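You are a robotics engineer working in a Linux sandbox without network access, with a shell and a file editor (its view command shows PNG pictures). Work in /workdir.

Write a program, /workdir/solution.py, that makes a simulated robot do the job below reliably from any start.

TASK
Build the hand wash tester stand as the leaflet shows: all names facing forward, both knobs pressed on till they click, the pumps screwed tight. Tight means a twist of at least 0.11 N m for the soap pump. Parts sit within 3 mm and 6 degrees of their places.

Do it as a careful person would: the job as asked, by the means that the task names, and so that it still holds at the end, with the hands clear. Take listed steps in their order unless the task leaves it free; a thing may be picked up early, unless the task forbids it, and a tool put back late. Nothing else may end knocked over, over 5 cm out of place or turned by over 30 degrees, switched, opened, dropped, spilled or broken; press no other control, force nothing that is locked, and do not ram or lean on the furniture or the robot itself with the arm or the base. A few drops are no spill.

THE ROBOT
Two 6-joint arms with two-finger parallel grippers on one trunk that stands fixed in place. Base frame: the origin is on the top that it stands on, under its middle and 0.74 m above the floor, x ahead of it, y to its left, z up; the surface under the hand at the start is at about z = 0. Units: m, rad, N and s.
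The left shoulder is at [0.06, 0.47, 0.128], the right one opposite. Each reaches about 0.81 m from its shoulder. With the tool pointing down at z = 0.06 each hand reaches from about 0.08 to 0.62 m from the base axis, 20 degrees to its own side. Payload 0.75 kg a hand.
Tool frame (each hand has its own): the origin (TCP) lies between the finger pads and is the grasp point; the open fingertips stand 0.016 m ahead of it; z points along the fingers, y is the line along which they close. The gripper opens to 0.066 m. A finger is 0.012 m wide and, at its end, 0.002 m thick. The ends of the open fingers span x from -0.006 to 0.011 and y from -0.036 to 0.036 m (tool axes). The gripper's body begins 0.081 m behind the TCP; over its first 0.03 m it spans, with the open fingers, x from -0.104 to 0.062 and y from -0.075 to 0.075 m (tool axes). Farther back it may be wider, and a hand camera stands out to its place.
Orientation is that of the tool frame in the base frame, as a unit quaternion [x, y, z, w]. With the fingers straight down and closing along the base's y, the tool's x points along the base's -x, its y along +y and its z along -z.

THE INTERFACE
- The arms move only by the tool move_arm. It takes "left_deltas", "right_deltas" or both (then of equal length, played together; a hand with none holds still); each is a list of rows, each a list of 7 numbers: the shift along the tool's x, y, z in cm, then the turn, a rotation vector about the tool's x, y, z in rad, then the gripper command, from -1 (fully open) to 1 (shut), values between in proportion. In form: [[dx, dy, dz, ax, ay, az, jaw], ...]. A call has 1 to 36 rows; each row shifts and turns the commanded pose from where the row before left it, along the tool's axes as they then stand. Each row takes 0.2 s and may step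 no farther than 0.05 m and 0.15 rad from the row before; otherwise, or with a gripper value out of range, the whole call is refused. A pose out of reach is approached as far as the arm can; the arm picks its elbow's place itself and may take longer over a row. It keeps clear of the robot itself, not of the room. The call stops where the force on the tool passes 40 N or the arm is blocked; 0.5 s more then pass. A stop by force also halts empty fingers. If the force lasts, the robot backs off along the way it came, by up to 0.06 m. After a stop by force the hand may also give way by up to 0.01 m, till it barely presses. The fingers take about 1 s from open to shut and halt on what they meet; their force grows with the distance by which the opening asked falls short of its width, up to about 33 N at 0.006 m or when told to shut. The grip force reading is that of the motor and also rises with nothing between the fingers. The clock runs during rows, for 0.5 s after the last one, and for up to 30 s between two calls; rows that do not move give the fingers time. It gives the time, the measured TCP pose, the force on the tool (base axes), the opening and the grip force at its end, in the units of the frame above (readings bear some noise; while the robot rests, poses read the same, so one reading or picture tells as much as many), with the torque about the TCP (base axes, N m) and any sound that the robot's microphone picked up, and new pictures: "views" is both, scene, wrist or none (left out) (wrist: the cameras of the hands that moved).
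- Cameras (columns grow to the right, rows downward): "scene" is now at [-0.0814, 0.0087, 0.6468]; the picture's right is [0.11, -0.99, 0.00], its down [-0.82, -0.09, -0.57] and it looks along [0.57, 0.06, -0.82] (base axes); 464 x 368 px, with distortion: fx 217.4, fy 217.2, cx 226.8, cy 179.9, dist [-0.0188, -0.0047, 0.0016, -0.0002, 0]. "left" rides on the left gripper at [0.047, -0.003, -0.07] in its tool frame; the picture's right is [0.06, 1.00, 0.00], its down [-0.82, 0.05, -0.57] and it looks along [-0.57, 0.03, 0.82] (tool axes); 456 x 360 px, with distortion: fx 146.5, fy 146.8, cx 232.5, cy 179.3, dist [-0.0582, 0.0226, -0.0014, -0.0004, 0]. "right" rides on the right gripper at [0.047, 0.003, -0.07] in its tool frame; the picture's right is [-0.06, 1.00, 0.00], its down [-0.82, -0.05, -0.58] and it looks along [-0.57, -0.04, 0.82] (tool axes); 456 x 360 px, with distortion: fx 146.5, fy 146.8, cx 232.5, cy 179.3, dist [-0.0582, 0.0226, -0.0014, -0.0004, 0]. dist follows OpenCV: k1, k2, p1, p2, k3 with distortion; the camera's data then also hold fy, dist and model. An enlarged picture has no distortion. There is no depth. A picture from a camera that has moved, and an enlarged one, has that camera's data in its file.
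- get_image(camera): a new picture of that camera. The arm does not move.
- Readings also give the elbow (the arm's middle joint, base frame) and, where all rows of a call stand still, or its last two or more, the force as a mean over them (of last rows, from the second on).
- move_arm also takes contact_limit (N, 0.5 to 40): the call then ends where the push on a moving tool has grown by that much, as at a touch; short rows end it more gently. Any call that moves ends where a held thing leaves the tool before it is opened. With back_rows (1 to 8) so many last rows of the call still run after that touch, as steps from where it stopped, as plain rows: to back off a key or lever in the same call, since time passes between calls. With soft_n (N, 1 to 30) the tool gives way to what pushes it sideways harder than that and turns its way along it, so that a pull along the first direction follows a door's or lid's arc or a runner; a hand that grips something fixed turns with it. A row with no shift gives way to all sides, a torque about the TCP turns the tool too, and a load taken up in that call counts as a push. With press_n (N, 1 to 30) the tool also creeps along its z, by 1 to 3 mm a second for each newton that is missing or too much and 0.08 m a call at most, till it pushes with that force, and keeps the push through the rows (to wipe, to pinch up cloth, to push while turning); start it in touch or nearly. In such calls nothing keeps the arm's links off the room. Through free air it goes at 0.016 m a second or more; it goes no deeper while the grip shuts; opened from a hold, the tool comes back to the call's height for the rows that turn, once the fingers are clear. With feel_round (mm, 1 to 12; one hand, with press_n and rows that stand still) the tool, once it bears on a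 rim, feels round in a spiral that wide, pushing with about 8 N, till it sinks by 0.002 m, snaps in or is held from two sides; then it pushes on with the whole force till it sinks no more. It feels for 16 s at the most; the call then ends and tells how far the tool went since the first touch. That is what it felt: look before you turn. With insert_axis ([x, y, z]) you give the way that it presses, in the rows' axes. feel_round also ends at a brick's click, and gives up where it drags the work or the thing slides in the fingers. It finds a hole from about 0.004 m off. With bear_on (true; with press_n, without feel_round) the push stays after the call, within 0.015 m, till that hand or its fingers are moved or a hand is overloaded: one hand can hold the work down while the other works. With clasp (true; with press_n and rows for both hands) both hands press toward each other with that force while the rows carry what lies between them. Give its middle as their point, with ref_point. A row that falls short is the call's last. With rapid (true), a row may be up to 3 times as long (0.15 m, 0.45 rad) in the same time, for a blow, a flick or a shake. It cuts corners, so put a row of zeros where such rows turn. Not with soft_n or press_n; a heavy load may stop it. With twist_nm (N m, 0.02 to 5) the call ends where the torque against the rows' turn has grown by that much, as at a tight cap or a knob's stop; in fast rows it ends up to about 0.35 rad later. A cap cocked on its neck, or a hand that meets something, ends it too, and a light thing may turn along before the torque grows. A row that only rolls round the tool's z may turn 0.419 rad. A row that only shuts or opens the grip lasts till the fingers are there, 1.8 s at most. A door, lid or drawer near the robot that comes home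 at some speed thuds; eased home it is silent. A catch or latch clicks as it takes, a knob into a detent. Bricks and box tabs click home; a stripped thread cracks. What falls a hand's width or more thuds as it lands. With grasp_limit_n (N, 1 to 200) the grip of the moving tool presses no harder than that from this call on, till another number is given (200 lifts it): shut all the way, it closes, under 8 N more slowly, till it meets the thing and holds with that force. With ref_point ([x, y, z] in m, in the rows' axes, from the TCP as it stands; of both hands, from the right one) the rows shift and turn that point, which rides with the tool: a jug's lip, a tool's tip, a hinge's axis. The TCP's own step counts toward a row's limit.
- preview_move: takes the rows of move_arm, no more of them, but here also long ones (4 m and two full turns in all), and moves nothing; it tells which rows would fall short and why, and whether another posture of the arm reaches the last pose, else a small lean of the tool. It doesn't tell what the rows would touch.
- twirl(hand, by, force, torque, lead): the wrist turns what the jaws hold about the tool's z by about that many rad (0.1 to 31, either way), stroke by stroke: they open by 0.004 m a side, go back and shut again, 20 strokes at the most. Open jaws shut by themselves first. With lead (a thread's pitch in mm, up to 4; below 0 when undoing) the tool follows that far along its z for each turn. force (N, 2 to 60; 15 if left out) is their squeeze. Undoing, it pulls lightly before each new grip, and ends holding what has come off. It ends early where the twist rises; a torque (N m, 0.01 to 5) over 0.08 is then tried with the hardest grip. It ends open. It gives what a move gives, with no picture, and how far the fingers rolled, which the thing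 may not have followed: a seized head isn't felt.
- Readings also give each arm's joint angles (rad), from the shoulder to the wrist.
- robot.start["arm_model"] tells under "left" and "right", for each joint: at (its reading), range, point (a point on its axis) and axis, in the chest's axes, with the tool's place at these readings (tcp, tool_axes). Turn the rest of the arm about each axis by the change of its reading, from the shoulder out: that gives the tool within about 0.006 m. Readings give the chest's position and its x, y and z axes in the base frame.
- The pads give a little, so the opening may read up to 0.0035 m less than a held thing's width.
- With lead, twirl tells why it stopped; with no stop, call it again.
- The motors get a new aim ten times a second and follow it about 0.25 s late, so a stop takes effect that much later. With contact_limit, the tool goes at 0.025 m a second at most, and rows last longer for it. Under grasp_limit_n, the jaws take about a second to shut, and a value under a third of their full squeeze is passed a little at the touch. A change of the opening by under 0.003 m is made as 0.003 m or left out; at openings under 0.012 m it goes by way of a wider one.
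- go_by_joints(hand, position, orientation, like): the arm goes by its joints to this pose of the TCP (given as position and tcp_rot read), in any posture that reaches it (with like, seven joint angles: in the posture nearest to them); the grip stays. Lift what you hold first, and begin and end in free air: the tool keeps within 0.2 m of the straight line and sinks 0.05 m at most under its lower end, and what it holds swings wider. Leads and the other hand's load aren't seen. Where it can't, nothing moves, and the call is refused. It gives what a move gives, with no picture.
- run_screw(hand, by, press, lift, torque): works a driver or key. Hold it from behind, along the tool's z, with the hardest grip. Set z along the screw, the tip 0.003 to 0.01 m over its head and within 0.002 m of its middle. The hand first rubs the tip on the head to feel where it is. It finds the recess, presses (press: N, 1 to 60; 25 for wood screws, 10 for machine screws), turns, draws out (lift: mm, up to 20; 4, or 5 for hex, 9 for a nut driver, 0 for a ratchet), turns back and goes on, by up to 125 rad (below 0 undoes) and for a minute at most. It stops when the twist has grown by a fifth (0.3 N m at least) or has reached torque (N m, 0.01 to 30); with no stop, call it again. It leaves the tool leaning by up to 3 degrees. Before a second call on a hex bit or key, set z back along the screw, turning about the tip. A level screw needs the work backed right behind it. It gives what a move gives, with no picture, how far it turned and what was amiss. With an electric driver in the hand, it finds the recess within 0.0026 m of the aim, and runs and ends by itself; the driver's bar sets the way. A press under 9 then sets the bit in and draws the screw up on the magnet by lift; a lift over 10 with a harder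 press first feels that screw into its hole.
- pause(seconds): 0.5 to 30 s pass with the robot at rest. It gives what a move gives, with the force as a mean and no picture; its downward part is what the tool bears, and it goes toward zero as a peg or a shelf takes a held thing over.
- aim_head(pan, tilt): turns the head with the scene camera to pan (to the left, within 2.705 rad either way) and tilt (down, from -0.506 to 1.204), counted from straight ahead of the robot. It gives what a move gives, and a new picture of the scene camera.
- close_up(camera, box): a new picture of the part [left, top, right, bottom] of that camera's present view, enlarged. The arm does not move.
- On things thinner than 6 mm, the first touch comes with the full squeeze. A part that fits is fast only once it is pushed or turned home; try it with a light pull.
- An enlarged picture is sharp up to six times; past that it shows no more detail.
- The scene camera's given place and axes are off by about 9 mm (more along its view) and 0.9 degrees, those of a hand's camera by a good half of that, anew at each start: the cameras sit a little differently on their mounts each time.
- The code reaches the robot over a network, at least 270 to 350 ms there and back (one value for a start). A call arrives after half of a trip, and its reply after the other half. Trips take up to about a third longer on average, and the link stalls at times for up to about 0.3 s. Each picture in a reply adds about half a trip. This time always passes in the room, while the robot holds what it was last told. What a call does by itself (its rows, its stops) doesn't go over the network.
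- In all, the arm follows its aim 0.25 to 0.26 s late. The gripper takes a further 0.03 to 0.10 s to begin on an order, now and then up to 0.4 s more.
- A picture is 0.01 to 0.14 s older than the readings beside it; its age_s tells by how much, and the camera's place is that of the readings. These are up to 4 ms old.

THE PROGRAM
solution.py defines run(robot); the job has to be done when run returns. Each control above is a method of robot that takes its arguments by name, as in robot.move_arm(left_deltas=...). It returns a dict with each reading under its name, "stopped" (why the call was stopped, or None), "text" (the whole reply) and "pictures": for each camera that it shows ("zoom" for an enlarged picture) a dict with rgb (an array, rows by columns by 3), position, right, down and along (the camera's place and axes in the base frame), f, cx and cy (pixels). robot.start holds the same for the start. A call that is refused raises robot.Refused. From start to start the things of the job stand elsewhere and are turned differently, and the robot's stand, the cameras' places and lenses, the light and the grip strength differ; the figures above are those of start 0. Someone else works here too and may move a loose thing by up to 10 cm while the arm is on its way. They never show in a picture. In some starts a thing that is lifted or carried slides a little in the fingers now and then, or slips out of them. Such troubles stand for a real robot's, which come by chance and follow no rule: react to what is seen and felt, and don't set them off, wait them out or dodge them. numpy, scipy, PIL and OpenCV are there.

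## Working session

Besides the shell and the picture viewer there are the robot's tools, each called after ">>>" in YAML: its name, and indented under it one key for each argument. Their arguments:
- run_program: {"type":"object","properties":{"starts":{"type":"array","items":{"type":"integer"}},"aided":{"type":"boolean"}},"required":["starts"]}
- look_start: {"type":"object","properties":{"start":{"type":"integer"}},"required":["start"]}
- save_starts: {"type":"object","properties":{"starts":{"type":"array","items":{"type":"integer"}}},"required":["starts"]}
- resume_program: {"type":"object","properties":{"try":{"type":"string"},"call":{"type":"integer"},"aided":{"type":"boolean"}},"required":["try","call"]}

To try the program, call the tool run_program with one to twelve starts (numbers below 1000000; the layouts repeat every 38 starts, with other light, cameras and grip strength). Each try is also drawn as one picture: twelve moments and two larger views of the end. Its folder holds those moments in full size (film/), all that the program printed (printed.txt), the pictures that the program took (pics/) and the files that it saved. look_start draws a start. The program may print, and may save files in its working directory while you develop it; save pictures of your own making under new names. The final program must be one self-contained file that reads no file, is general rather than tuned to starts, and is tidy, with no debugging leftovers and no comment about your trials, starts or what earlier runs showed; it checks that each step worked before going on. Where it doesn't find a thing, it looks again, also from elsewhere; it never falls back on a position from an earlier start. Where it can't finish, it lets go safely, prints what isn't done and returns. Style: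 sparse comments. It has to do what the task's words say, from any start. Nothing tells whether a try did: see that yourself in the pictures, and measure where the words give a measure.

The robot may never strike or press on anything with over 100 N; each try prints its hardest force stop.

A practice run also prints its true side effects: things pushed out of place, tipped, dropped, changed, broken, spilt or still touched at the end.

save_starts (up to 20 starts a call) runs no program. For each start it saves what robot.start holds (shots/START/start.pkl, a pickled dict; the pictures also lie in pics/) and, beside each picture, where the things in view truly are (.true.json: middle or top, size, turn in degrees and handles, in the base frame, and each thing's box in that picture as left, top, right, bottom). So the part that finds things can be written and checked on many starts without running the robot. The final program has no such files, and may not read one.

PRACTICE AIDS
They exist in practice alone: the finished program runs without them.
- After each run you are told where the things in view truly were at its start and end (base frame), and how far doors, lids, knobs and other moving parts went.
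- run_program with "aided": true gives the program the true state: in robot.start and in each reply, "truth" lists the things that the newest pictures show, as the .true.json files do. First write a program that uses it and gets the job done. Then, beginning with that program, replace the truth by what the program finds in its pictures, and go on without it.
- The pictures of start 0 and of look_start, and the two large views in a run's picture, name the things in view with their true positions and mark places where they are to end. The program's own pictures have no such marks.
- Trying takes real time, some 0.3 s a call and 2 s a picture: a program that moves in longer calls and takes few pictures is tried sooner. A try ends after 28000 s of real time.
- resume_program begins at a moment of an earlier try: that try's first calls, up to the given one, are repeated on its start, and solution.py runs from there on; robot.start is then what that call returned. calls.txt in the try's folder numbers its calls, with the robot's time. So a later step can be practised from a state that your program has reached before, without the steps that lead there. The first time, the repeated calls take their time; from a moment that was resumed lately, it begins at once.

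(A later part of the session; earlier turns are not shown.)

```bash
cd /workdir; cat src/00_head.py src/10_shapes.py src/35_things.py
```

```text
"""Builds the hand wash tester stand: bottles, tiles, bar, knobs, pumps."""
import itertools
from contextlib import suppress
from copy import copy
from functools import cached_property, lru_cache

import cv2
import numpy as np
from scipy import ndimage
from scipy.optimize import least_squares
from scipy.spatial import ConvexHull
from scipy.spatial.transform import Rotation

MM = 0.001
DEG = np.pi / 180
X, Y, Z = np.eye(3)
norm = np.linalg.norm
inv = np.linalg.inv


class Failed(Exception):
    """A step did not work out."""


class Lost(Failed):
    def __init__(self, thing):
        super().__init__(f"the {thing.name} isn't where it was")
        thing.pose, thing.placed = None, False


# ---------------------------------------------------------------- geometry

def turn(rotvec):
    return Rotation.from_rotvec(np.reshape(rotvec, (-1, 3))).as_matrix().reshape(np.shape(rotvec) + (3,))


def rotvec(R):
    return Rotation.from_matrix(R.reshape(-1, 3, 3)).as_rotvec().reshape(R.shape[:-1])


def frame(R=np.eye(3), p=(0, 0, 0)):
    R, p = np.asarray(R), np.asarray(p, float)
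    M = np.zeros(np.broadcast_shapes(R.shape[:-2], p.shape[:-1]) + (4, 4))
    M[..., :3, :3], M[..., :3, 3], M[..., 3, 3] = R, p, 1
    return M


def shift(p):
    return frame(p=p)


def spin(axis, angle):
    return frame(turn(np.multiply.outer(angle, axis)))


def carry(M, points):
    return np.asarray(points) @ np.swapaxes(M[..., :3, :3], -1, -2) + (
        M[..., None, :3, 3] if np.ndim(points) > 1 else M[..., :3, 3])


def nudge(M, twist, pivot):
    """M shifted by twist[:3] and turned by twist[3:] about a point, in the outer axes."""
    R = turn(twist[..., 3:])
    return frame(R, twist[..., :3] + pivot - R @ pivot) @ M


def offset(A, B, pivot):
    """The twist that nudges A to B."""
    D = B @ inv(A)
    return np.concatenate([carry(D, pivot) - pivot, rotvec(D[..., :3, :3])], -1)


def unit(v):
    return v / np.maximum(norm(v, axis=-1, keepdims=True), 1e-12)


def wrap(angle):
    return (angle + np.pi) % (2 * np.pi) - np.pi


def heading(v):
    return np.arctan2(v[..., 1], v[..., 0])


def between(a, b):
    return np.arccos(np.clip(np.sum(unit(a) * unit(b), -1), -1, 1))


def circle(n):
    return np.arange(n) * 2 * np.pi / n


def levelled(M):
    """The nearest pose that stands flat on the table."""
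    return shift(M[:3, 3] * [1, 1, 0]) @ spin(Z, np.arctan2(M[1, 0] - M[0, 1], M[0, 0] + M[1, 1]))


# ---------------------------------------------------------------- shapes of the parts

class Solid:
    """A convex body."""

    def __init__(self, corners):
        self.corners = np.asarray(corners, float)
        self.planes = np.unique(ConvexHull(self.corners).equations.round(6), axis=0)
        self.centre = self.corners.mean(0)
        self.radius = norm(self.corners - self.centre, axis=1).max()

    def gap(self, points):
        """About how far the points lie outside."""
        normals = self.planes[:, :3]
        heights = points @ normals.T + self.planes[:, 3]
        first = heights.max(1)
        second = (heights - first[:, None] * normals[heights.argmax(1)] @ normals.T).max(1)
        return np.where(first > 0, np.hypot(first, second), first)

    def hides(self, points, eye, grown=0.0):
        start = points @ self.planes[:, :3].T + self.planes[:, 3] - grown
        slope = (eye - points) @ self.planes[:, :3].T + 1e-12
        t = -start / slope
        return np.where(slope < 0, t, 0).max(1) < np.minimum(np.where(slope > 0, t, 1).min(1), 1)


def block(low, high):
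    return Solid(list(itertools.product(*zip(low, high))))


class Shape:
    """Solids and sampled edges of a thing. Sizes are given in mm."""

    def __init__(self, step):
        self.step = step
        self.solids = []
        self.points, self.along, self.face_a, self.face_b = (np.zeros((0, 3)) for _ in range(4))
        self.radius, self.owner = np.zeros(0), np.zeros(0, int)

    def add(self, points, along, face_a, face_b, radius=0.0):
        n = len(points)
        self.points = np.vstack([self.points, points * MM])
        self.along = np.vstack([self.along, np.broadcast_to(along, (n, 3))])
        self.face_a = np.vstack([self.face_a, np.broadcast_to(face_a, (n, 3))])
        self.face_b = np.vstack([self.face_b, np.broadcast_to(face_b, (n, 3))])
        self.radius = np.append(self.radius, np.broadcast_to(radius * MM, n))
        self.owner = np.append(self.owner, np.full(n, len(self.solids) - 1))

    def spread(self, length):
        n = max(3, round(length / self.step))
        return (np.arange(n) + 0.75) / (n + 0.5)

    def line(self, a, b, face_a, face_b, radius=0.0):
        self.add(a + np.outer(self.spread(norm(b - a)), b - a), unit(b - a), face_a, face_b, radius)

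    def ring(self, centre, r, up, out=1, radius=0.0):
        n = max(12, round(2 * np.pi * r / self.step))
        radial = spin(Z, circle(n))[:, :3, 0]
        self.add(centre + radial * (r - radius) - up * radius * Z, np.cross(Z, radial), up * Z, out * radial, radius)
        return self

    def box(self, low, high, radius=0.0):
        low, high = np.array(low, float), np.array(high, float)
        self.solids.append(block(low * MM, high * MM))
        mid, half = (low + high) / 2, (high - low) / 2 - radius
        for t, a, b in ((X, Y, Z), (Y, Z, X), (Z, X, Y)):
            for i, j in itertools.product((-1, 1), repeat=2):
                corner = mid + (i * a + j * b) * half
                self.line(corner - t * half, corner + t * half, i * a, j * b, radius)
        return self

    def drum(self, r, z0, z1, r1=None, at=(0, 0), rims=(-1, 1), sides=True, radius=0.0):
        r1 = r if r1 is None else r1
        radial = spin(Z, circle(12))[:, :3, 0]
        foot, top = np.array([*at, z0], float), np.array([*at, z1], float)
        self.solids.append(Solid(np.vstack([foot + radial * r, top + radial * r1]) * MM))
        for up in rims:
            self.ring(top if up > 0 else foot, r1 if up > 0 else r, up, radius=radius)
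        s = self.spread(z1 - z0)
        for side in (-1, 1) if sides else ():
            self.add(foot + np.outer(s, top - foot), side * Z, 0 * Z, 0 * Z, r + s * (r1 - r))
        return self

    def recess(self, centre, length, width):
        half = np.array([length, width, 0]) / 2
        for t, out in ((X, Y), (X, -Y), (Y, X), (Y, -X)):
            mid = centre + out * half
            self.line(mid - t * half, mid + t * half, Z, -Z - 0.01 * out)

    def join(self, other, pose):
        R = pose[:3, :3].T
        self.add(carry(pose, other.points) / MM, other.along @ R, other.face_a @ R, other.face_b @ R, other.radius / MM)
        self.owner[-len(other.owner):] = other.owner + len(self.solids)
        self.solids += [Solid(carry(pose, solid.corners)) for solid in other.solids]
        return self

    @property
    def corners(self):
        return np.vstack([solid.corners for solid in self.solids])

    def seen_from(self, eye):
        """Visible edge samples: indices, places, outward directions, and which lie on an outline."""
        sight = unit(eye - self.points)
        a, b = np.sum(sight * self.face_a, 1), np.sum(sight * self.face_b, 1)
        ridge = self.face_a + self.face_b
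        flank = ~ridge.any(1)
        out = unit(np.cross(self.along, sight))
        out[np.sum(out * ridge, 1) < 0] *= -1
        outline = np.where(flank, np.abs(np.sum(sight * self.along, 1)) < 0.97, (a > 0) != (b > 0))
        crease = (a > 0.25) & (b > 0.25)
        points = self.points + self.radius[:, None] * np.where(outline[:, None], out, unit(ridge))
        shown = outline | crease
        probe = points + 0.4 * MM * np.where(outline[:, None], out, sight)
        for k, solid in enumerate(self.solids):
            rest = np.flatnonzero(shown & (self.owner != k))
            shown[rest] &= ~solid.hides(probe[rest] + sight[rest] * MM, eye, -0.1 * MM)
            outline[rest] &= ~solid.hides(probe[rest], probe[rest] - sight[rest])
        index = np.flatnonzero(shown)
        return index, points[index], out[index], outline[index]


COLOURS = ("pink", "yellow", "green", "purple")
POCKET_X = (-90, -30, 30, 90)
POST_X = (-136, 136)
ROW_Y, SLOT_Y = 15.8, -35.1
BASE_TOP, POCKET_FLOOR, SLOT_FLOOR, BAR_Z, PIN_TOP, THREAD_TOP = 28, 8, 16, 78.5, 97, 97.7
SHOULDER, NECK_TOP, BAR_THICKNESS, REST_TOP, HOLDER_TOP = 70, 94, 7, 12, 73.5
HOLDER_HOLES = np.array([(x, y, 0) for x in (-33, 33) for y in (-33, 33)]) * MM


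def base_shape():
    shape = Shape(5).box((-152, -50, 0), (152, 50, BASE_TOP))
    for x in POCKET_X:
        shape.recess(np.array([x, ROW_Y, BASE_TOP - 0.5]), 43.7, 43.7)
        shape.recess(np.array([x, SLOT_Y, BASE_TOP - 0.5]), 45.7, 13.7)
    for x in POST_X:
        shape.drum(6, BASE_TOP, BAR_Z, at=(x, ROW_Y), rims=(), sides=False)
        shape.drum(3, BAR_Z, PIN_TOP, at=(x, ROW_Y), rims=(), sides=False)
    return shape


def bottle_shape():
    shape = Shape(2.5).box((-21, -21, 0), (21, 21, SHOULDER), 2.7).drum(11, SHOULDER, 90.2, rims=(1,))
    return shape.drum(11, 90.2, NECK_TOP, 9.9, rims=(1,), sides=False).ring(NECK_TOP * Z, 9, 1, -1)


def tile_shape():
    return Shape(2).box((-22, -6, 0), (22, 6, 30), 1.5)


def bar_shape():
    shape = Shape(3).box((-150, -20, 0), (150, 20, BAR_THICKNESS))
    for x in POCKET_X + POST_X:
        shape.ring(np.array([x, 0, BAR_THICKNESS]), 12.3 if x in POCKET_X else 3.5, 1, -1)
    return shape


def rest_shape():
    shape = Shape(4).box((-53, -6, 0), (53, 6, 8))
    return shape.box((-65, -33, 0), (-53, 33, REST_TOP)).box((53, -33, 0), (65, 33, REST_TOP))


def knob_shape():
    return Shape(1.5).drum(10, 0, 15).drum(10, 15, 18, 7, rims=(1,), sides=False)


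@lru_cache(None)
def pump_shape(nozzle=None):
    """A pump from its collar's lower rim, with the nozzle turned by so many rad from the front."""
    shape = Shape(1.8).drum(15, 0, 17, radius=0.8).ring(0 * Z, 12, -1, -1)
    shape.drum(4.5, 17, 29, rims=()).drum(11, 29, 41.3, radius=2.4).drum(5.5, -13, 0, rims=()).drum(2.2, -22, -13, 5.5, rims=())
    shape.join(Shape(4).drum(2, -62.5, -22, rims=()).drum(0.9, -66, -62.5, 2, rims=(-1,), sides=False), np.eye(4))
    if nozzle is not None:
        shape.join(Shape(1.5).box((-4, -26, 33.5), (4, -9, 40.5), 1.5), spin(Z, nozzle))
    return shape


def holder_shape():
    return Shape(4).box((-55.5, -55.5, 0), (55.5, 55.5, HOLDER_TOP))


def leaflet_shape():
    shape = Shape(8).join(Shape(8).box((0, -212.5, 0), (2, 212.5, 303)), spin(Y, 30.3 * DEG))
    shape.solids.append(Solid([(x, y, z) for y in (-0.2, 0.2) for x, z in ((0.01, 0), (0.15, 0.24), (0.23, 0))]))
    return shape


def finger_shape(side):
    """A finger, from its tip's inner face. Only the edges that the hand's camera sees are sampled."""
    shape, mirror, facing = Shape(2), np.array([1, side, 1]), unit(np.array([47, 0, -80.0]))
    for a, b, out in (((9.05, -0.4, 15.9), (16.25, 15.5, -20), X + side * Y),
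                      ((-1.2, -0.2, 15.9), (-15.7, 3.4, -30), -side * Y),
                      ((9.05, -0.1, 15.9), (-1.2, -0.2, 15.9), -side * Y)):
        shape.line(a * mirror, b * mirror, facing, 0.01 * out - facing)
    for sections in (((16, -1.2, 9, 0, 0.5), (-40, -19, 20.3, 4, 24.5)),
                     ((-38, -19, 20, 4, 24), (-52, -27, 30, 5, 29), (-76, -25, 25, 7, 29))):
        shape.solids.append(Solid([np.array([x, y, z]) * mirror * MM for z, x0, x1, y0, y1 in sections
                                   for x in (x0, x1) for y in (y0, y1)]))
    return shape


FINGERS = {side: finger_shape(side) for side in (-1, 1)}


# ---------------------------------------------------------------- the things of the job

class Kind:
    """A sort of thing. Sizes are in mm.

    grain: size of the features that it is found by; sides: how often it repeats in a turn (0: round);
    tilts: the angles that it can rest at; faces: the turns that change nothing but the place of its name;
    name_zone: half width, y, lower and upper end of the name.
    """

    def __init__(self, name, shape, tone, grain, sides, tilts=(0,), faces=(np.eye(4),), name_zone=None):
        self.name, self.shape, self.tone, self.grain, self.sides = name, shape, tone, grain, sides
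        self.faces, self.name_zone = np.array(faces), name_zone
        self.middle = (shape.corners.min(0) + shape.corners.max(0)) / 2
        self.radius = norm(shape.corners - self.middle, axis=1).max()
        self.rests = [self.resting(spin(X, tilt * DEG)) for tilt in tilts]

    def resting(self, attitude):
        return shift(-np.append(carry(attitude, self.middle)[:2], carry(attitude, self.shape.corners)[:, 2].min())) @ attitude

    def handled(self, heights, depth, widths, standoff, entry, hover, balls):
        """Held at one of the heights, `depth` ahead of the TCP. It sinks `entry` into its place, from `hover` above."""
        self.holds, self.standoff, self.entry, self.hover = np.outer(heights, Z) * MM, standoff * MM, entry * MM, hover * MM
        self.depth, self.widths, self.balls = depth * MM, np.array(widths) * MM, balls
        lean, side, ahead = (a.ravel() for a in np.meshgrid(circle(36), circle(4 if self.sides else 24), (depth, depth + 3.5)))
        centred = shift((3.5 * X + np.outer(ahead, Z)) * MM) @ spin(Y, np.pi + lean) @ spin(Z, side)
        self.grasps = np.concatenate([centred @ shift(-hold) for hold in self.holds])
        return self

    def hold(self, grasps):
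        """The point of the thing that lies between the pads."""
        return self.holds[norm(carry(grasps, self.holds) - self.depth * Z, axis=-1).argmin(-1)]

    def width(self, grasps):
        return np.where(np.abs(grasps[..., 1, 0]) > 0.7 if self.sides else self.hold(grasps)[..., 2] > 0, *self.widths)


def cage(half_x, half_y, z0, z1, r, n):
    return np.vstack([beads((x, y, z0), (x, y, z1), r, r, n) for x in (-half_x, half_x) for y in {-half_y, half_y}])


BASE = Kind("base", base_shape(), "wood", 6, 1)
HOLDER = Kind("pump holder", holder_shape(), "wood", 6, 4)
LEAFLET = Kind("leaflet", leaflet_shape(), "white", 15, 1)
BAR_REST = Kind("bar rest", rest_shape(), "wood", 4, 2)
BAR = Kind("bar", bar_shape(), "metal", 4, 2, faces=spin(Z, circle(2))).handled(
    3.5, 10, (300, 40), 55, 17, 40, np.vstack([beads((-144, y, 3.5), (144, y, 3.5), 8, 8, 20) for y in (-13, 13)]))
BAR.rests.insert(0, shift(REST_TOP * MM * Z))
BOTTLE = Kind("bottle", bottle_shape(), None, 5, 4, (0, 90), spin(Z, circle(4)), (13, -21, 38, 62)).handled(
    56, 5, (42, 42), 75, 20, 45, np.vstack([cage(12, 12, 11, 60, 13, 5), beads((0, 0, 83), (0, 0, 83), 14, 14, 1)]))
TILE = Kind("tile", tile_shape(), None, 3, 2, (0, 90),
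            [flip @ half for flip in (np.eye(4), shift(0.03 * Z) @ spin(Y, np.pi)) for half in spin(Z, circle(2))],
            (11, -6, 15, 22)).handled(24, 9, (44, 12), 50, 12, 35, np.vstack([cage(x, 0, 6, 24, 8, 3) for x in (5, 16)]))
KNOB = Kind("knob", knob_shape(), "black", 3, 0, (0, 90, 180)).handled(
    10, 10, (20, 20), 50, 12, 35, beads((0, 0, 9), (0, 0, 9), 13, 13, 1))
PUMP = Kind("pump", pump_shape(), "white", 3, 0, (100, 86), spin(Z, circle(4))).handled(
    (8.5, -32, -54), 8, (30, 4), 60, 5, 85, np.vstack([beads((0, 0, -63), (0, 0, -8), 4, 7, 8), beads((0, 0, 8), (0, 0, 33), 17, 26, 2)]))


class Thing:
    def __init__(self, kind, colour=None, seat=None):
        self.kind, self.tone, self.name = kind, colour or kind.tone, f"{colour} {kind.name}" if colour else kind.name
        self.seat = seat
        self.pose = self.nozzle = None
        self.rest, self.crooked = kind.rests[0], False
        self.placed = self.done = self.sought = False
        self.failures = self.detours = self.wound = self.quality = 0
        self.evidence = np.zeros(len(kind.faces))

    @property
    def shape(self):
        return self.kind.shape if self.nozzle is None else pump_shape(self.nozzle)

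    @property
    def middle(self):
        return carry(self.pose, self.kind.middle)

    @property
    def corners(self):
        return carry(self.pose, self.shape.corners)

    @property
    def front_known(self):
        return not self.kind.name_zone or np.diff(np.sort(self.evidence))[-1] >= 1

    def settled(self):
        """Its pose, put back exactly on what it rests on."""
        return self.pose if self.crooked or self.placed else shift(self.middle * [1, 1, 0]) @ frame(
            levelled(self.pose @ inv(self.rest))[:3, :3]) @ self.rest


def seat(x, y, z):
    return shift(np.array([x, y, z]) * MM)


def make_things():
    return ([Thing(kind) for kind in (BASE, LEAFLET, HOLDER, BAR_REST)] + [Thing(BAR, seat=seat(0, ROW_Y, BAR_Z))]
            + [Thing(BOTTLE, colour, seat(x, ROW_Y, POCKET_FLOOR)) for colour, x in zip(COLOURS, POCKET_X)]
            + [Thing(TILE, colour, seat(x, SLOT_Y, SLOT_FLOOR)) for colour, x in zip(COLOURS, POCKET_X)]
            + [Thing(KNOB) for _ in POST_X] + [Thing(PUMP) for _ in POCKET_X])
```

```bash
cd /workdir; cat src/20_vision.py src/30_arm.py
```

```text
# ---------------------------------------------------------------- fitting shapes to pictures

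HUES = {"wood": (31, 10), "yellow": (50, 8), "green": (141, 30), "purple": (263, 22), "pink": (340, 17)}
REVERSED = {"white": 0.6, "metal": 1}  # worth of an outline where the thing is darker than its ground


def balanced(rgb):
    """The picture scaled so that the grey table top comes out near 1 in each channel."""
    image = rgb.astype(np.float32)
    smooth = cv2.blur(image, (5, 5))[::3, ::3].reshape(-1, 3) + 1
    level = smooth.mean(1)
    cast = smooth / level[:, None]
    grey = (level > 45) & (np.abs(cast[:, 1] - 1.02) < 0.05) & (np.abs(cast[:, 2] - cast[:, 0] - 0.15) < 0.45)
    if grey.sum() < 50:
        return image / 110
    return image / (np.median(cast[grey], 0) * np.median(level[grey])).astype(np.float32)


class View:
    """A picture with its lens, and the best known pose of its camera."""

    def __init__(self, picture):
        self.rgb = balanced(picture["rgb"])
        self.size = np.array(self.rgb.shape[1::-1])
        self.focal = np.array([picture["f"], picture.get("fy", picture["f"])])
        self.centre = np.array([picture["cx"], picture["cy"]]) - 0.5
        self.dist = np.array(picture.get("dist", np.zeros(5)), float)
        axes = np.array([picture["right"], picture["down"], picture["along"]]).T
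        self.pose = self.given = frame(turn(rotvec(axes)), picture["position"])
        self.fingers = []
        self.maps = {}
        self.raw = picture  # note(

    @cached_property
    def soft(self):
        return cv2.GaussianBlur(self.rgb, (0, 0), 1.2)

    @cached_property
    def grain(self):
        """The usual strength of an edge that is nothing but noise."""
        slope = norm(ndimage.gaussian_filter(self.rgb, (1.5, 1, 0), (0, 1, 0)), axis=2)
        return np.percentile(slope[self.soft[..., 1] >= min(0.4, self.soft[..., 1].max())], 35)

    def pixels(self, local):
        depth = np.maximum(local[..., 2], 1e-3)
        x, y = np.clip(local[..., 0] / depth, -4, 4), np.clip(local[..., 1] / depth, -4, 4)
        if self.dist.any():
            k1, k2, p1, p2, _ = self.dist
            r = x * x + y * y
            k = 1 + r * (k1 + k2 * r)
            x, y = x * k + 2 * p1 * x * y + p2 * (r + 2 * x * x), y * k + p1 * (r + 2 * y * y) + 2 * p2 * x * y
        return np.stack([x, y], -1) * self.focal + self.centre

    def project(self, points):
        return self.pixels(carry(inv(self.pose), points))

    def inside(self, uv, margin=2):
        return np.all((uv >= margin) & (uv <= self.size - 1 - margin), -1)

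    def tone(self, name):
        """How much each pixel looks like the named material, from 0 to about 1."""
        if name not in self.maps:
            smooth = cv2.GaussianBlur(self.rgb, (0, 0), 0.9)
            hue, saturation, value = cv2.split(cv2.cvtColor(smooth + 0.02, cv2.COLOR_RGB2HSV))
            if name in HUES:
                middle, width = HUES[name]
                tone = np.exp(-(((hue - middle + 180) % 360 - 180) / width) ** 4)
                tone *= np.clip(saturation / 0.2 - 0.6, 0, 1) * np.clip(value / 0.12 - 0.8, 0, 1)
                if name == "wood":
                    bright = np.percentile(value[tone > 0.5], 80) if (tone > 0.5).any() else 1
                    tone *= np.minimum(value / bright, 1.2)
            elif name == "black":
                tone = np.clip((0.7 - value) / 0.45, 0, 1.3)
            else:
                tone = smooth.min(2) * np.clip(2 - saturation / 0.2, 0, 1)
            self.maps[name] = tone.astype(np.float32)
        return self.maps[name]


def sample(image, uv):
    uv = uv.astype(np.float32)
    return cv2.remap(image, uv[..., 0], uv[..., 1], cv2.INTER_LINEAR, borderMode=cv2.BORDER_REPLICATE)


def hidden(points, eyes, screens):
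    """Which lines of sight are cut by one of the (solid, pose) pairs."""
    points, eyes = np.broadcast_arrays(np.atleast_2d(points), eyes)
    rays, cut = unit(eyes - points), np.zeros(len(points), bool)
    for solid, pose in screens:
        to_centre = carry(pose, solid.centre) - points
        near = np.sum(to_centre ** 2, 1) - np.sum(to_centre * rays, 1) ** 2 < (solid.radius + MM) ** 2
        if near.any():
            cut[near] |= solid.hides(carry(inv(pose), points[near]), carry(inv(pose), eyes[near]), MM)
    return cut


class Guess:
    """A pose that may be off by about `spread` (three shifts, three turns) along `axes`."""

    def __init__(self, pose, spread=(0,) * 6, pivot=None, axes=np.eye(3)):
        self.start = pose
        self.pivot = pose[:3, 3] if pivot is None else pivot
        self.spread = np.kron(np.eye(2), axes) * np.multiply(spread, [MM] * 3 + [DEG] * 3)
        self.u = np.zeros(6)
        self.covariance = self.spread @ self.spread.T

    def at(self, u):
        return nudge(self.start, u @ self.spread.T, self.pivot)

    @property
    def pose(self):
        return self.at(self.u)


class Sight:
    """One shape as one view shows it. `screens` are (solid, pose) pairs that may hide it."""

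    def __init__(self, view, shape, tone, thing, camera=None, screens=()):
        self.view, self.shape, self.tone, self.thing = view, shape, view.tone(tone), thing
        self.coloured, self.reversed = tone in COLOURS, REVERSED.get(tone, -1)
        self.camera = camera or Guess(view.pose)
        self.screens = list(screens)
        self.share = self.count = self.cover = 0
        self.tone_name = tone  # note(

    def pixels(self, points, thing=None, camera=None):
        thing = self.thing.pose if thing is None else thing
        camera = self.camera.pose if camera is None else camera
        return self.view.pixels(carry(inv(camera) @ thing, points))

    def varied(self, points, guess, u):
        pose = guess.at(u)
        return self.pixels(points, pose if guess is self.thing else None, pose if guess is self.camera else None)

    def shows(self, points):
        thing, camera = self.thing.pose, self.camera.pose
        screens = self.screens + [(solid, camera @ pose) for solid, pose in self.view.fingers]
        return (self.view.inside(self.pixels(points)) & (carry(inv(camera) @ thing, points)[:, 2] > 0.01)
                & ~hidden(carry(thing, points), camera[:3, 3], screens))

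    def choose(self):
        """Picks the edge samples that should be visible."""
        index, points, out, outline = self.shape.seen_from(carry(inv(self.thing.pose), self.camera.pose[:3, 3]))
        keep = self.shows(points)
        self.cover = keep.sum() / max(len(keep), 1)
        uv = self.pixels(points)
        tangent = self.pixels(points + 0.2 * MM * self.shape.along[index]) - uv
        if keep.any():  # thin out the edges that look short
            keep &= norm(tangent, axis=1) > index * 0.618 % 1 * 0.8 * np.median(norm(tangent[keep], axis=1))
        self.index, self.points, self.outline = index[keep], points[keep], outline[keep]
        self.uv, self.tangent = uv[keep], unit(tangent[keep])
        self.normal = self.tangent[:, ::-1] * [1, -1]
        outward = np.sum((self.pixels(self.points + MM * out[keep]) - self.uv) * self.normal, 1)
        self.normal[outward < 0] *= -1
        self.scale = np.abs(outward) + 1e-6
        return len(self.index) >= 6

    def contrast(self, uv, blur):
        """How well the outline, placed at uv, parts the shape's material from the rest."""
        tone = cv2.GaussianBlur(self.tone, (0, 0), blur)
        uv, step = uv[:, self.outline], self.normal[self.outline] * (blur + 1)
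        rise = sample(tone, uv - step) - sample(tone, uv + step)
        if self.reversed > 0:
            step = step[:, ::-1] * [1, -1]
            rise = 2 * (np.maximum(rise, -self.reversed * rise) - np.abs(sample(tone, uv - step) - sample(tone, uv + step)))
        return np.tanh(rise * self.view.inside(uv) / 0.3).sum(1) / max(self.outline.sum(), 1)

    def seek(self, guess, grain, draws=1200):
        """Coarse search over one guess; `grain` is the size of the shape's features in mm."""
        rng = np.random.default_rng(0)
        best, width, score = guess.u[None], 1.3, [0]
        for blur in (1, 0.7, 0.5, 0.3):
            if not self.choose() or not self.outline.any():
                return 0
            tries = best[rng.integers(len(best), size=draws)] + rng.normal(0, width, (draws, 6))
            tries[:len(best)] = best
            score = self.contrast(self.varied(self.points, guess, tries), max(0.8, blur * grain * np.median(self.scale)))
            best = tries[np.argsort(0.002 * np.sum(tries ** 2, 1) - score)[:8]]
            guess.u, width, draws = best[0], width * (0.25 if blur == 1 else 0.5), 400
        return max(score)

    def aligned(self, uv):
        """Whether the picture's edges at uv, a row for each sample, run the way that the shape's do."""
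        across, along = (norm(sample(self.view.soft, uv + d[:, None]) - sample(self.view.soft, uv - d[:, None]), axis=2)
                         for d in (self.normal, self.tangent))
        return np.clip(2.5 - 4 * along / (across + 0.01), 0, 1)

    def match(self, reach):
        """Finds the picture's edge within `reach` mm of each sample."""
        if not self.choose():
            self.found, self.weight, self.edges = self.uv, np.zeros(len(self.uv)), np.full((len(self.uv), 1), np.inf)
            return
        span = np.clip(reach * self.scale, 2.5, 30)
        steps = np.arange(-int(span.max()) - 4, int(span.max()) + 5)
        line = self.uv[:, None] + steps[:, None] * self.normal[:, None]
        side = (self.tangent * np.clip(self.scale * self.shape.step / 5, 0.5, 2)[:, None])[:, None]
        colour = sum(sample(self.view.rgb, line + k * side) for k in range(-2, 3)) / 5
        if self.coloured:
            light = colour[:, len(steps) // 2 - 4:len(steps) // 2].mean((1, 2), keepdims=True)
            colour = (colour - 0.9 * self.outline[:, None, None] * colour.mean(2, keepdims=True)) / (0.08 + 0.5 * light)
        tone = sum(sample(self.tone, line + k * side) for k in (-1.5, 0, 1.5)) / 3
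        strength = norm(ndimage.gaussian_filter1d(colour, 1.0, axis=1, order=1), axis=2)
        before, here, after = strength[:, 2:-4], strength[:, 3:-3], strength[:, 4:-2]
        inner, outer = tone[:, :-6], tone[:, 6:]
        crease = 2 * np.minimum(inner, outer) - 1 if self.coloured else inner + outer
        fitting = np.where(self.outline[:, None], (inner - outer) / 0.3, crease).clip(max(self.reversed, 0), 1)
        quality = np.minimum(here / 0.04, 1 + here) * fitting * ((here >= before) & (here > after))
        if self.reversed > 0:
            quality *= self.aligned(line[:, 3:-3]) * (here > 5 * self.view.grain)
        places = steps[3:-3] + np.clip(0.5 * (before - after) / np.minimum(before - 2 * here + after, -1e-9), -0.5, 0.5)
        best = np.arange(len(line)), np.argmax(quality * np.maximum(1 - 0.6 * (places / span[:, None]) ** 2, 0), 1)
        self.found = self.uv + places[best][:, None] * self.normal
        self.weight = np.clip(quality[best] * 1.5 - 0.1, 0, 1) * np.where(self.outline, 1, 0.3)
        self.edges = np.where(quality > np.where(self.outline, 0.14, 0.29)[:, None], places - places[best][:, None], np.inf)

    def misses(self, uv):
        return np.sum((uv - self.found) * self.normal, -1)


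def fit(sights, reaches=(3, 2, 1.2, 0.8)):
    """Moves all guesses till the shapes' edges lie on those in the pictures."""
    guesses = list({id(g): g for s in sights for g in (s.thing, s.camera) if g.spread.any()}.values())
    size = 6 * len(guesses)
    for reach in reaches:
        for sight in sights:
            sight.match(reach)
        for strictness in (1, 0.6, 0.4):
            hessian, slope = np.eye(size), np.concatenate([g.u for g in guesses])
            for sight in sights:
                miss = sight.misses(sight.pixels(sight.points))
                jacobian = np.zeros((size, len(miss)))
                for i, g in enumerate(guesses):
                    if g is sight.thing or g is sight.camera:
                        moved = sight.varied(sight.points, g, g.u + 1e-3 * np.eye(6))
                        jacobian[6 * i:6 * i + 6] = (sight.misses(moved) - miss) / 1e-3
                tolerance = np.maximum(strictness * reach * sight.scale, 0.6)
                weight = sight.weight / (1 + (miss / tolerance) ** 2) ** 2 / (1 + (0.5 * sight.scale) ** 2)
                hessian += (jacobian * weight) @ jacobian.T
                slope += jacobian @ (weight * miss)
            for g, step in zip(guesses, np.linalg.solve(hessian, slope).reshape(-1, 6)):
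                g.u = g.u - step
    covariance = inv(hessian)
    for i, g in enumerate(guesses):
        g.covariance = g.spread @ covariance[6 * i:6 * i + 6, 6 * i:6 * i + 6] @ g.spread.T
    for sight in sights:
        miss = np.abs(sight.misses(sight.pixels(sight.points))[:, None] - sight.edges).min(1)
        sight.good = miss < np.maximum(1.0, 0.6 * sight.scale)
        sight.count = np.sum(sight.good & sight.outline)
        sight.share = sight.count / max(sight.outline.sum(), 1)
        sight.score = (sight.count + sight.good.sum()) / max(sight.outline.sum() + len(miss), 1)


def fit_from_many(sight, tries=16):
    """The best of several fits: from the sight's guess as it stands, then from others within its spread."""
    rng, fits = np.random.default_rng(0), []
    for k in range(tries):
        trial = copy(sight)
        trial.thing = copy(sight.thing)
        if k:
            trial.thing.u = rng.uniform(-1, 1, 6) * min(k - 1, 1 + k / tries)
        fit([trial])
        fits.append(trial)
        if trial.score > 0.86:
            break
    return max(fits, key=lambda trial: trial.score - 0.006 * np.sum(trial.thing.u ** 2))


# ---------------------------------------------------------------- arms

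UPPER, FORE, HAND = np.array([0.06, 0, 0.3]), 0.3, 0.1998
JOINT_LOW = np.array([-2.0, -1.2, 0.4, -2.9, 0.25, -2.97])
JOINT_HIGH = np.array([2.0, 1.17, 2.85, 2.9, 2.12, 2.97])
FRICTION = np.array([6.3, 11, 8.5, 2, 2.5, 6.5]) * 1e-3
YIELD = np.array([4.5, 4, 4, 10, 9, 15]) * 1e-3
OPEN = 0.066
PADS = 0.003 * X


def beads(a, b, r0, r1, n):
    return np.column_stack([np.linspace(a, b, n), np.linspace(r0, r1, n)]) * MM


FINGER_BALLS = np.vstack([beads((x0, 1, 15), (x1, 4.5, 3), 1.5, 4, 4) for x0, x1 in ((0, -2), (8, 8))]
                         + [beads((x0, 6.5, -4), (x1, 17, -52), 5.5, 15, 6) for x0, x1 in ((-3, -15), (8, 16))])
HAND_BALLS = np.vstack([beads((x, -58, -94), (x, 58, -94), 17, 17, 8) for x in (-12, 12)]
                       + [beads((-19, y, -86), (19, y, -86), 8, 8, 3) for y in (-69, 69)]
                       + [beads((55, 0, -85), (40, 0, -88), 20, 16, 2), beads((0, 0, -120), (0, 0, -200), 40, 48, 3),
                          beads((-50, 0, -128), (-105, 0, -122), 30, 38, 3)])
UPPER_BALLS = np.vstack([beads((0, 0, 150), (0, 0, 300), 24, 24, 4), beads((60, 0, 300), (60, 0, 300), 55, 55, 1)])
FORE_BALLS = beads((0, 0, 60), (0, 0, 250), 38, 42, 4)


def place_balls(M, balls):
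    centres = carry(M, balls[:, :3])
    return np.concatenate([centres, np.broadcast_to(balls[:, 3:], centres.shape[:-1] + (1,))], -1)


def hand_balls(opening):
    finger = FINGER_BALLS + [0, opening / 2, 0, 0]
    return np.vstack([finger, finger * [1, -1, 1, 1], HAND_BALLS])


class Link:
    """The connection to the robot, with its latest readings."""

    def __init__(self, robot):
        self.robot, self.state, self.clicks = robot, robot.start, 0

    def call(self, name, **arguments):
        try:
            reply = getattr(self.robot, name)(**arguments)
        except self.robot.Refused as refusal:
            raise Failed(f"{name} was refused: {refusal}")
        if "left_position" in reply:
            self.state = reply
        self.clicks += any("heard" in line and ("snap" in line or "click" in line) for line in reply["text"].splitlines())
        return reply


class Camera:
    def __init__(self, link, name):
        self.link, self.name = link, name
        self.wide = View(link.robot.start["pictures"][name])
        self.error = np.eye(4)

    def eye(self):
        return self.wide.given @ self.error

    def locate(self, view):
        view.pose = view.given @ self.error
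        return view

    def shoot(self, points=None, margin=8):
        """A picture, enlarged so that it just holds the given points."""
        if points is None:
            return self.locate(View(self.link.call("get_image", camera=self.name)["pictures"][self.name]))
        size = self.wide.size
        local = carry(inv(self.eye()), points)
        uv = np.clip(local[:, :2] / np.maximum(local[:, 2:], 0.005) * self.wide.focal + self.wide.centre, 0, size)
        low, high = uv.min(0) - margin, uv.max(0) + margin
        half = size * np.clip(max((high - low) / size), 1 / 6, 0.98) / 2
        middle = np.clip((low + high) / 2, half, size - half)
        box = np.round([*(middle - half), *(middle + half)]).astype(int).tolist()
        return self.locate(View(self.link.call("close_up", camera=self.name, box=box)["pictures"]["zoom"]))


class Arm(Camera):
    """One arm and its camera. Joint angles and poses are the true ones, as far as calibration knows them."""

    def __init__(self, link, name):
        super().__init__(link, name)
        self.side = 1 if name == "left" else -1
        self.shoulder = np.array([0.06, 0.47 * self.side, 0.128])
        self.zero = np.zeros(6)
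        self.mount = self.nominal_mount = inv(self.read_pose()) @ self.wide.given
        self.aim = None
        self.jaw = OPEN
        self.bias = np.zeros(6)
        self.held = self.grasp = self.origin = None

    def reading(self, key):
        return self.link.state[f"{self.name}_{key}"]

    def read_pose(self):
        return frame(Rotation.from_quat(self.reading("tcp_rot")).as_matrix(), self.reading("position"))

    @property
    def q(self):
        return self.solve(self.read_pose()) + self.zero

    @property
    def pose(self):
        return self.tool(self.q)

    @property
    def opening(self):
        return self.reading("grip_width")

    def links(self, q):
        q = np.moveaxis(q, -1, 0)
        upper = shift(self.shoulder) @ spin(Z, q[0]) @ spin(Y, q[1])
        fore = upper @ shift(UPPER) @ spin(Y, q[2])
        return upper, fore, fore @ shift(FORE * Z) @ spin(Z, q[3]) @ spin(Y, q[4]) @ spin(Z, q[5]) @ shift(HAND * Z)

    def tool(self, q):
        return self.links(q)[2]

    def solve(self, M):
        wrist = M[..., :3, 3] - HAND * M[..., :3, 2] - self.shoulder
        a, crank, d = norm(UPPER), np.arctan2(UPPER[0], UPPER[2]), norm(wrist, axis=-1)
        lean = between(wrist, Z) - np.arccos(np.clip((a * a + d * d - FORE ** 2) / (2 * a * d), -1, 1))
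        bend = np.pi - np.arccos(np.clip((a * a + FORE ** 2 - d * d) / (2 * a * FORE), -1, 1))
        N = spin(Y, -lean - bend) @ spin(Z, -heading(wrist)) @ M
        return np.stack([heading(wrist), lean - crank, bend + crank, np.arctan2(N[..., 1, 2], N[..., 0, 2]),
                         np.arccos(np.clip(N[..., 2, 2], -1, 1)), np.arctan2(N[..., 2, 1], -N[..., 2, 0])], -1)

    @staticmethod
    def leeway(q):
        return np.minimum(q - JOINT_LOW, JOINT_HIGH - q).min(-1)

    def balls(self, q, opening):
        upper, fore, tool = self.links(q)
        return np.concatenate([place_balls(tool, hand_balls(opening)), place_balls(upper, UPPER_BALLS),
                               place_balls(fore, FORE_BALLS)], -2)

    def sag(self, q):
        """How far the weight of the arm turns the shoulder and the elbow past their commands."""
        upper, fore, tool = self.links(q)
        masses = [(0.8, carry(upper, [0.02, 0, 0.2])), (0.73, carry(fore, 0.185 * Z)), (0.66, carry(tool, -0.1 * Z))]
        sag = np.zeros(6)
        for joint, link in ((1, upper), (2, fore)):
            moment = sum(np.cross(at - link[:3, 3], -9.81 * mass * Z) for mass, at in masses[joint - 1:])
            sag[joint] = 0.003 * moment @ link[:3, 1]
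        return sag

    def eye(self):
        return self.pose @ self.mount

    def locate(self, view):
        view.q = self.solve(view.given @ inv(self.nominal_mount)) + self.zero
        view.tool = self.tool(view.q)
        view.pose = view.tool @ self.mount
        view.fingers = [(solid, inv(self.mount) @ shift(side * self.opening / 2 * Y))
                        for side, finger in FINGERS.items() for solid in finger.solids]
        return view

    def take_over(self):
        """Commands the present pose anew, so that the commanded pose is known."""
        self.aim = self.tool(self.q - self.zero - self.sag(self.q))
        self.link.call("go_by_joints", hand=self.name, position=self.aim[:3, 3].tolist(),
                       orientation=Rotation.from_matrix(self.aim[:3, :3]).as_quat().tolist(),
                       like=self.reading("joint angles"))

    def send(self, aims, **options):
        """Plays commanded poses. A stop is a failure, unless the hand is pressing."""
        rows, last = [], self.aim
        for aim in aims:
            step = inv(last) @ aim
            n = int(max(norm(step[:3, 3]) / 0.049, norm(rotvec(step[:3, :3])) / 0.149)) + 1
            for i in range(n):
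                part = rotvec(step[:3, :3]) / n
                move = turn(-i * part) @ step[:3, 3] / n
                last = last @ frame(turn(part), move)
                rows.append(([*np.round([*move * 100, *part], 7).tolist(), float(1 - 2 * self.jaw / OPEN)], last))
        for first in range(0, len(rows), 36):
            chunk = rows[first:first + 36]
            reply = self.link.call("move_arm", **{f"{self.name}_deltas": [row for row, _ in chunk]}, **options)
            self.aim = chunk[-1][1]
            if reply["stopped"]:
                self.aim = self.read_pose()
                if "press_n" not in options:
                    raise Failed(reply["stopped"])
                break
        return reply

    def command(self, q):
        return q - self.zero - self.sag(q) + self.bias

    def follow(self, path, dwell=1, **options):
        """Moves through joint angles, leading each joint by its sag and its friction."""
        last, aims, way = self.q, [], np.zeros(6)
        for q in path:
            way = np.clip(way + (q - last) / 0.002, -1, 1)
            aims.append(self.tool(self.command(q) + way * FRICTION))
            last = q
        return self.send(aims + aims[-1:] * dwell + [self.tool(self.command(last))], **options)

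    def straight(self, start, goal, step):
        """Joint angles along a straight way of the tool."""
        twist = offset(start, goal, start[:3, 3])
        n = int(max(norm(twist[:3]) / step, norm(twist[3:]) / 0.1)) + 1
        path = self.solve(nudge(start, np.outer(np.arange(1, n + 1) / n, twist), start[:3, 3]))
        jump = np.abs(np.diff(np.vstack([self.solve(start), path]), axis=0)).max()
        if self.leeway(path).min() < min(self.leeway(self.solve(start)), 0) - 0.06 or jump > 1:
            raise Failed(f"the {self.name} hand can't go straight there")
        return path

    def glide(self, *goals, step=0.012, start=None, **options):
        stops = [self.pose if start is None else start, *goals]
        return self.follow(np.vstack([self.straight(a, b, step) for a, b in zip(stops, goals)]), **options)

    def learn(self, goal):
        """Takes up what the last free move missed its goal by."""
        self.bias = np.clip(self.bias + 0.8 * (self.solve(goal) - self.q), -0.025, 0.025)

    def press(self, force, rows=3, roll=0.0, **options):
        """Pushes straight down while the wrist rolls, then lets the push go."""
        aims = self.aim @ spin(Z, np.linspace(0, roll, rows + 1)[1:])
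        reply = self.send(aims, press_n=force, insert_axis=(-self.pose[2, :3]).tolist(), **options)
        self.take_over()
        return reply

    def lean(self, force):
        """Brings the force on the resting tool to this vector, by leading each joint as far as it will yield."""
        jacobian = (self.tool(self.q + 1e-4 * np.eye(6))[:, :3, 3] - self.pose[:3, 3]) / 1e-4
        lead = YIELD * (jacobian @ (self.reading("contact_force") - force))
        self.send(self.tool(self.solve(self.aim) + np.outer([0.25, 0.5, 0.75, 1], lead)))

    def grip(self, opening, **options):
        self.jaw = np.clip(opening, 0, OPEN)
        return self.send([self.aim] * 3, **options)
```

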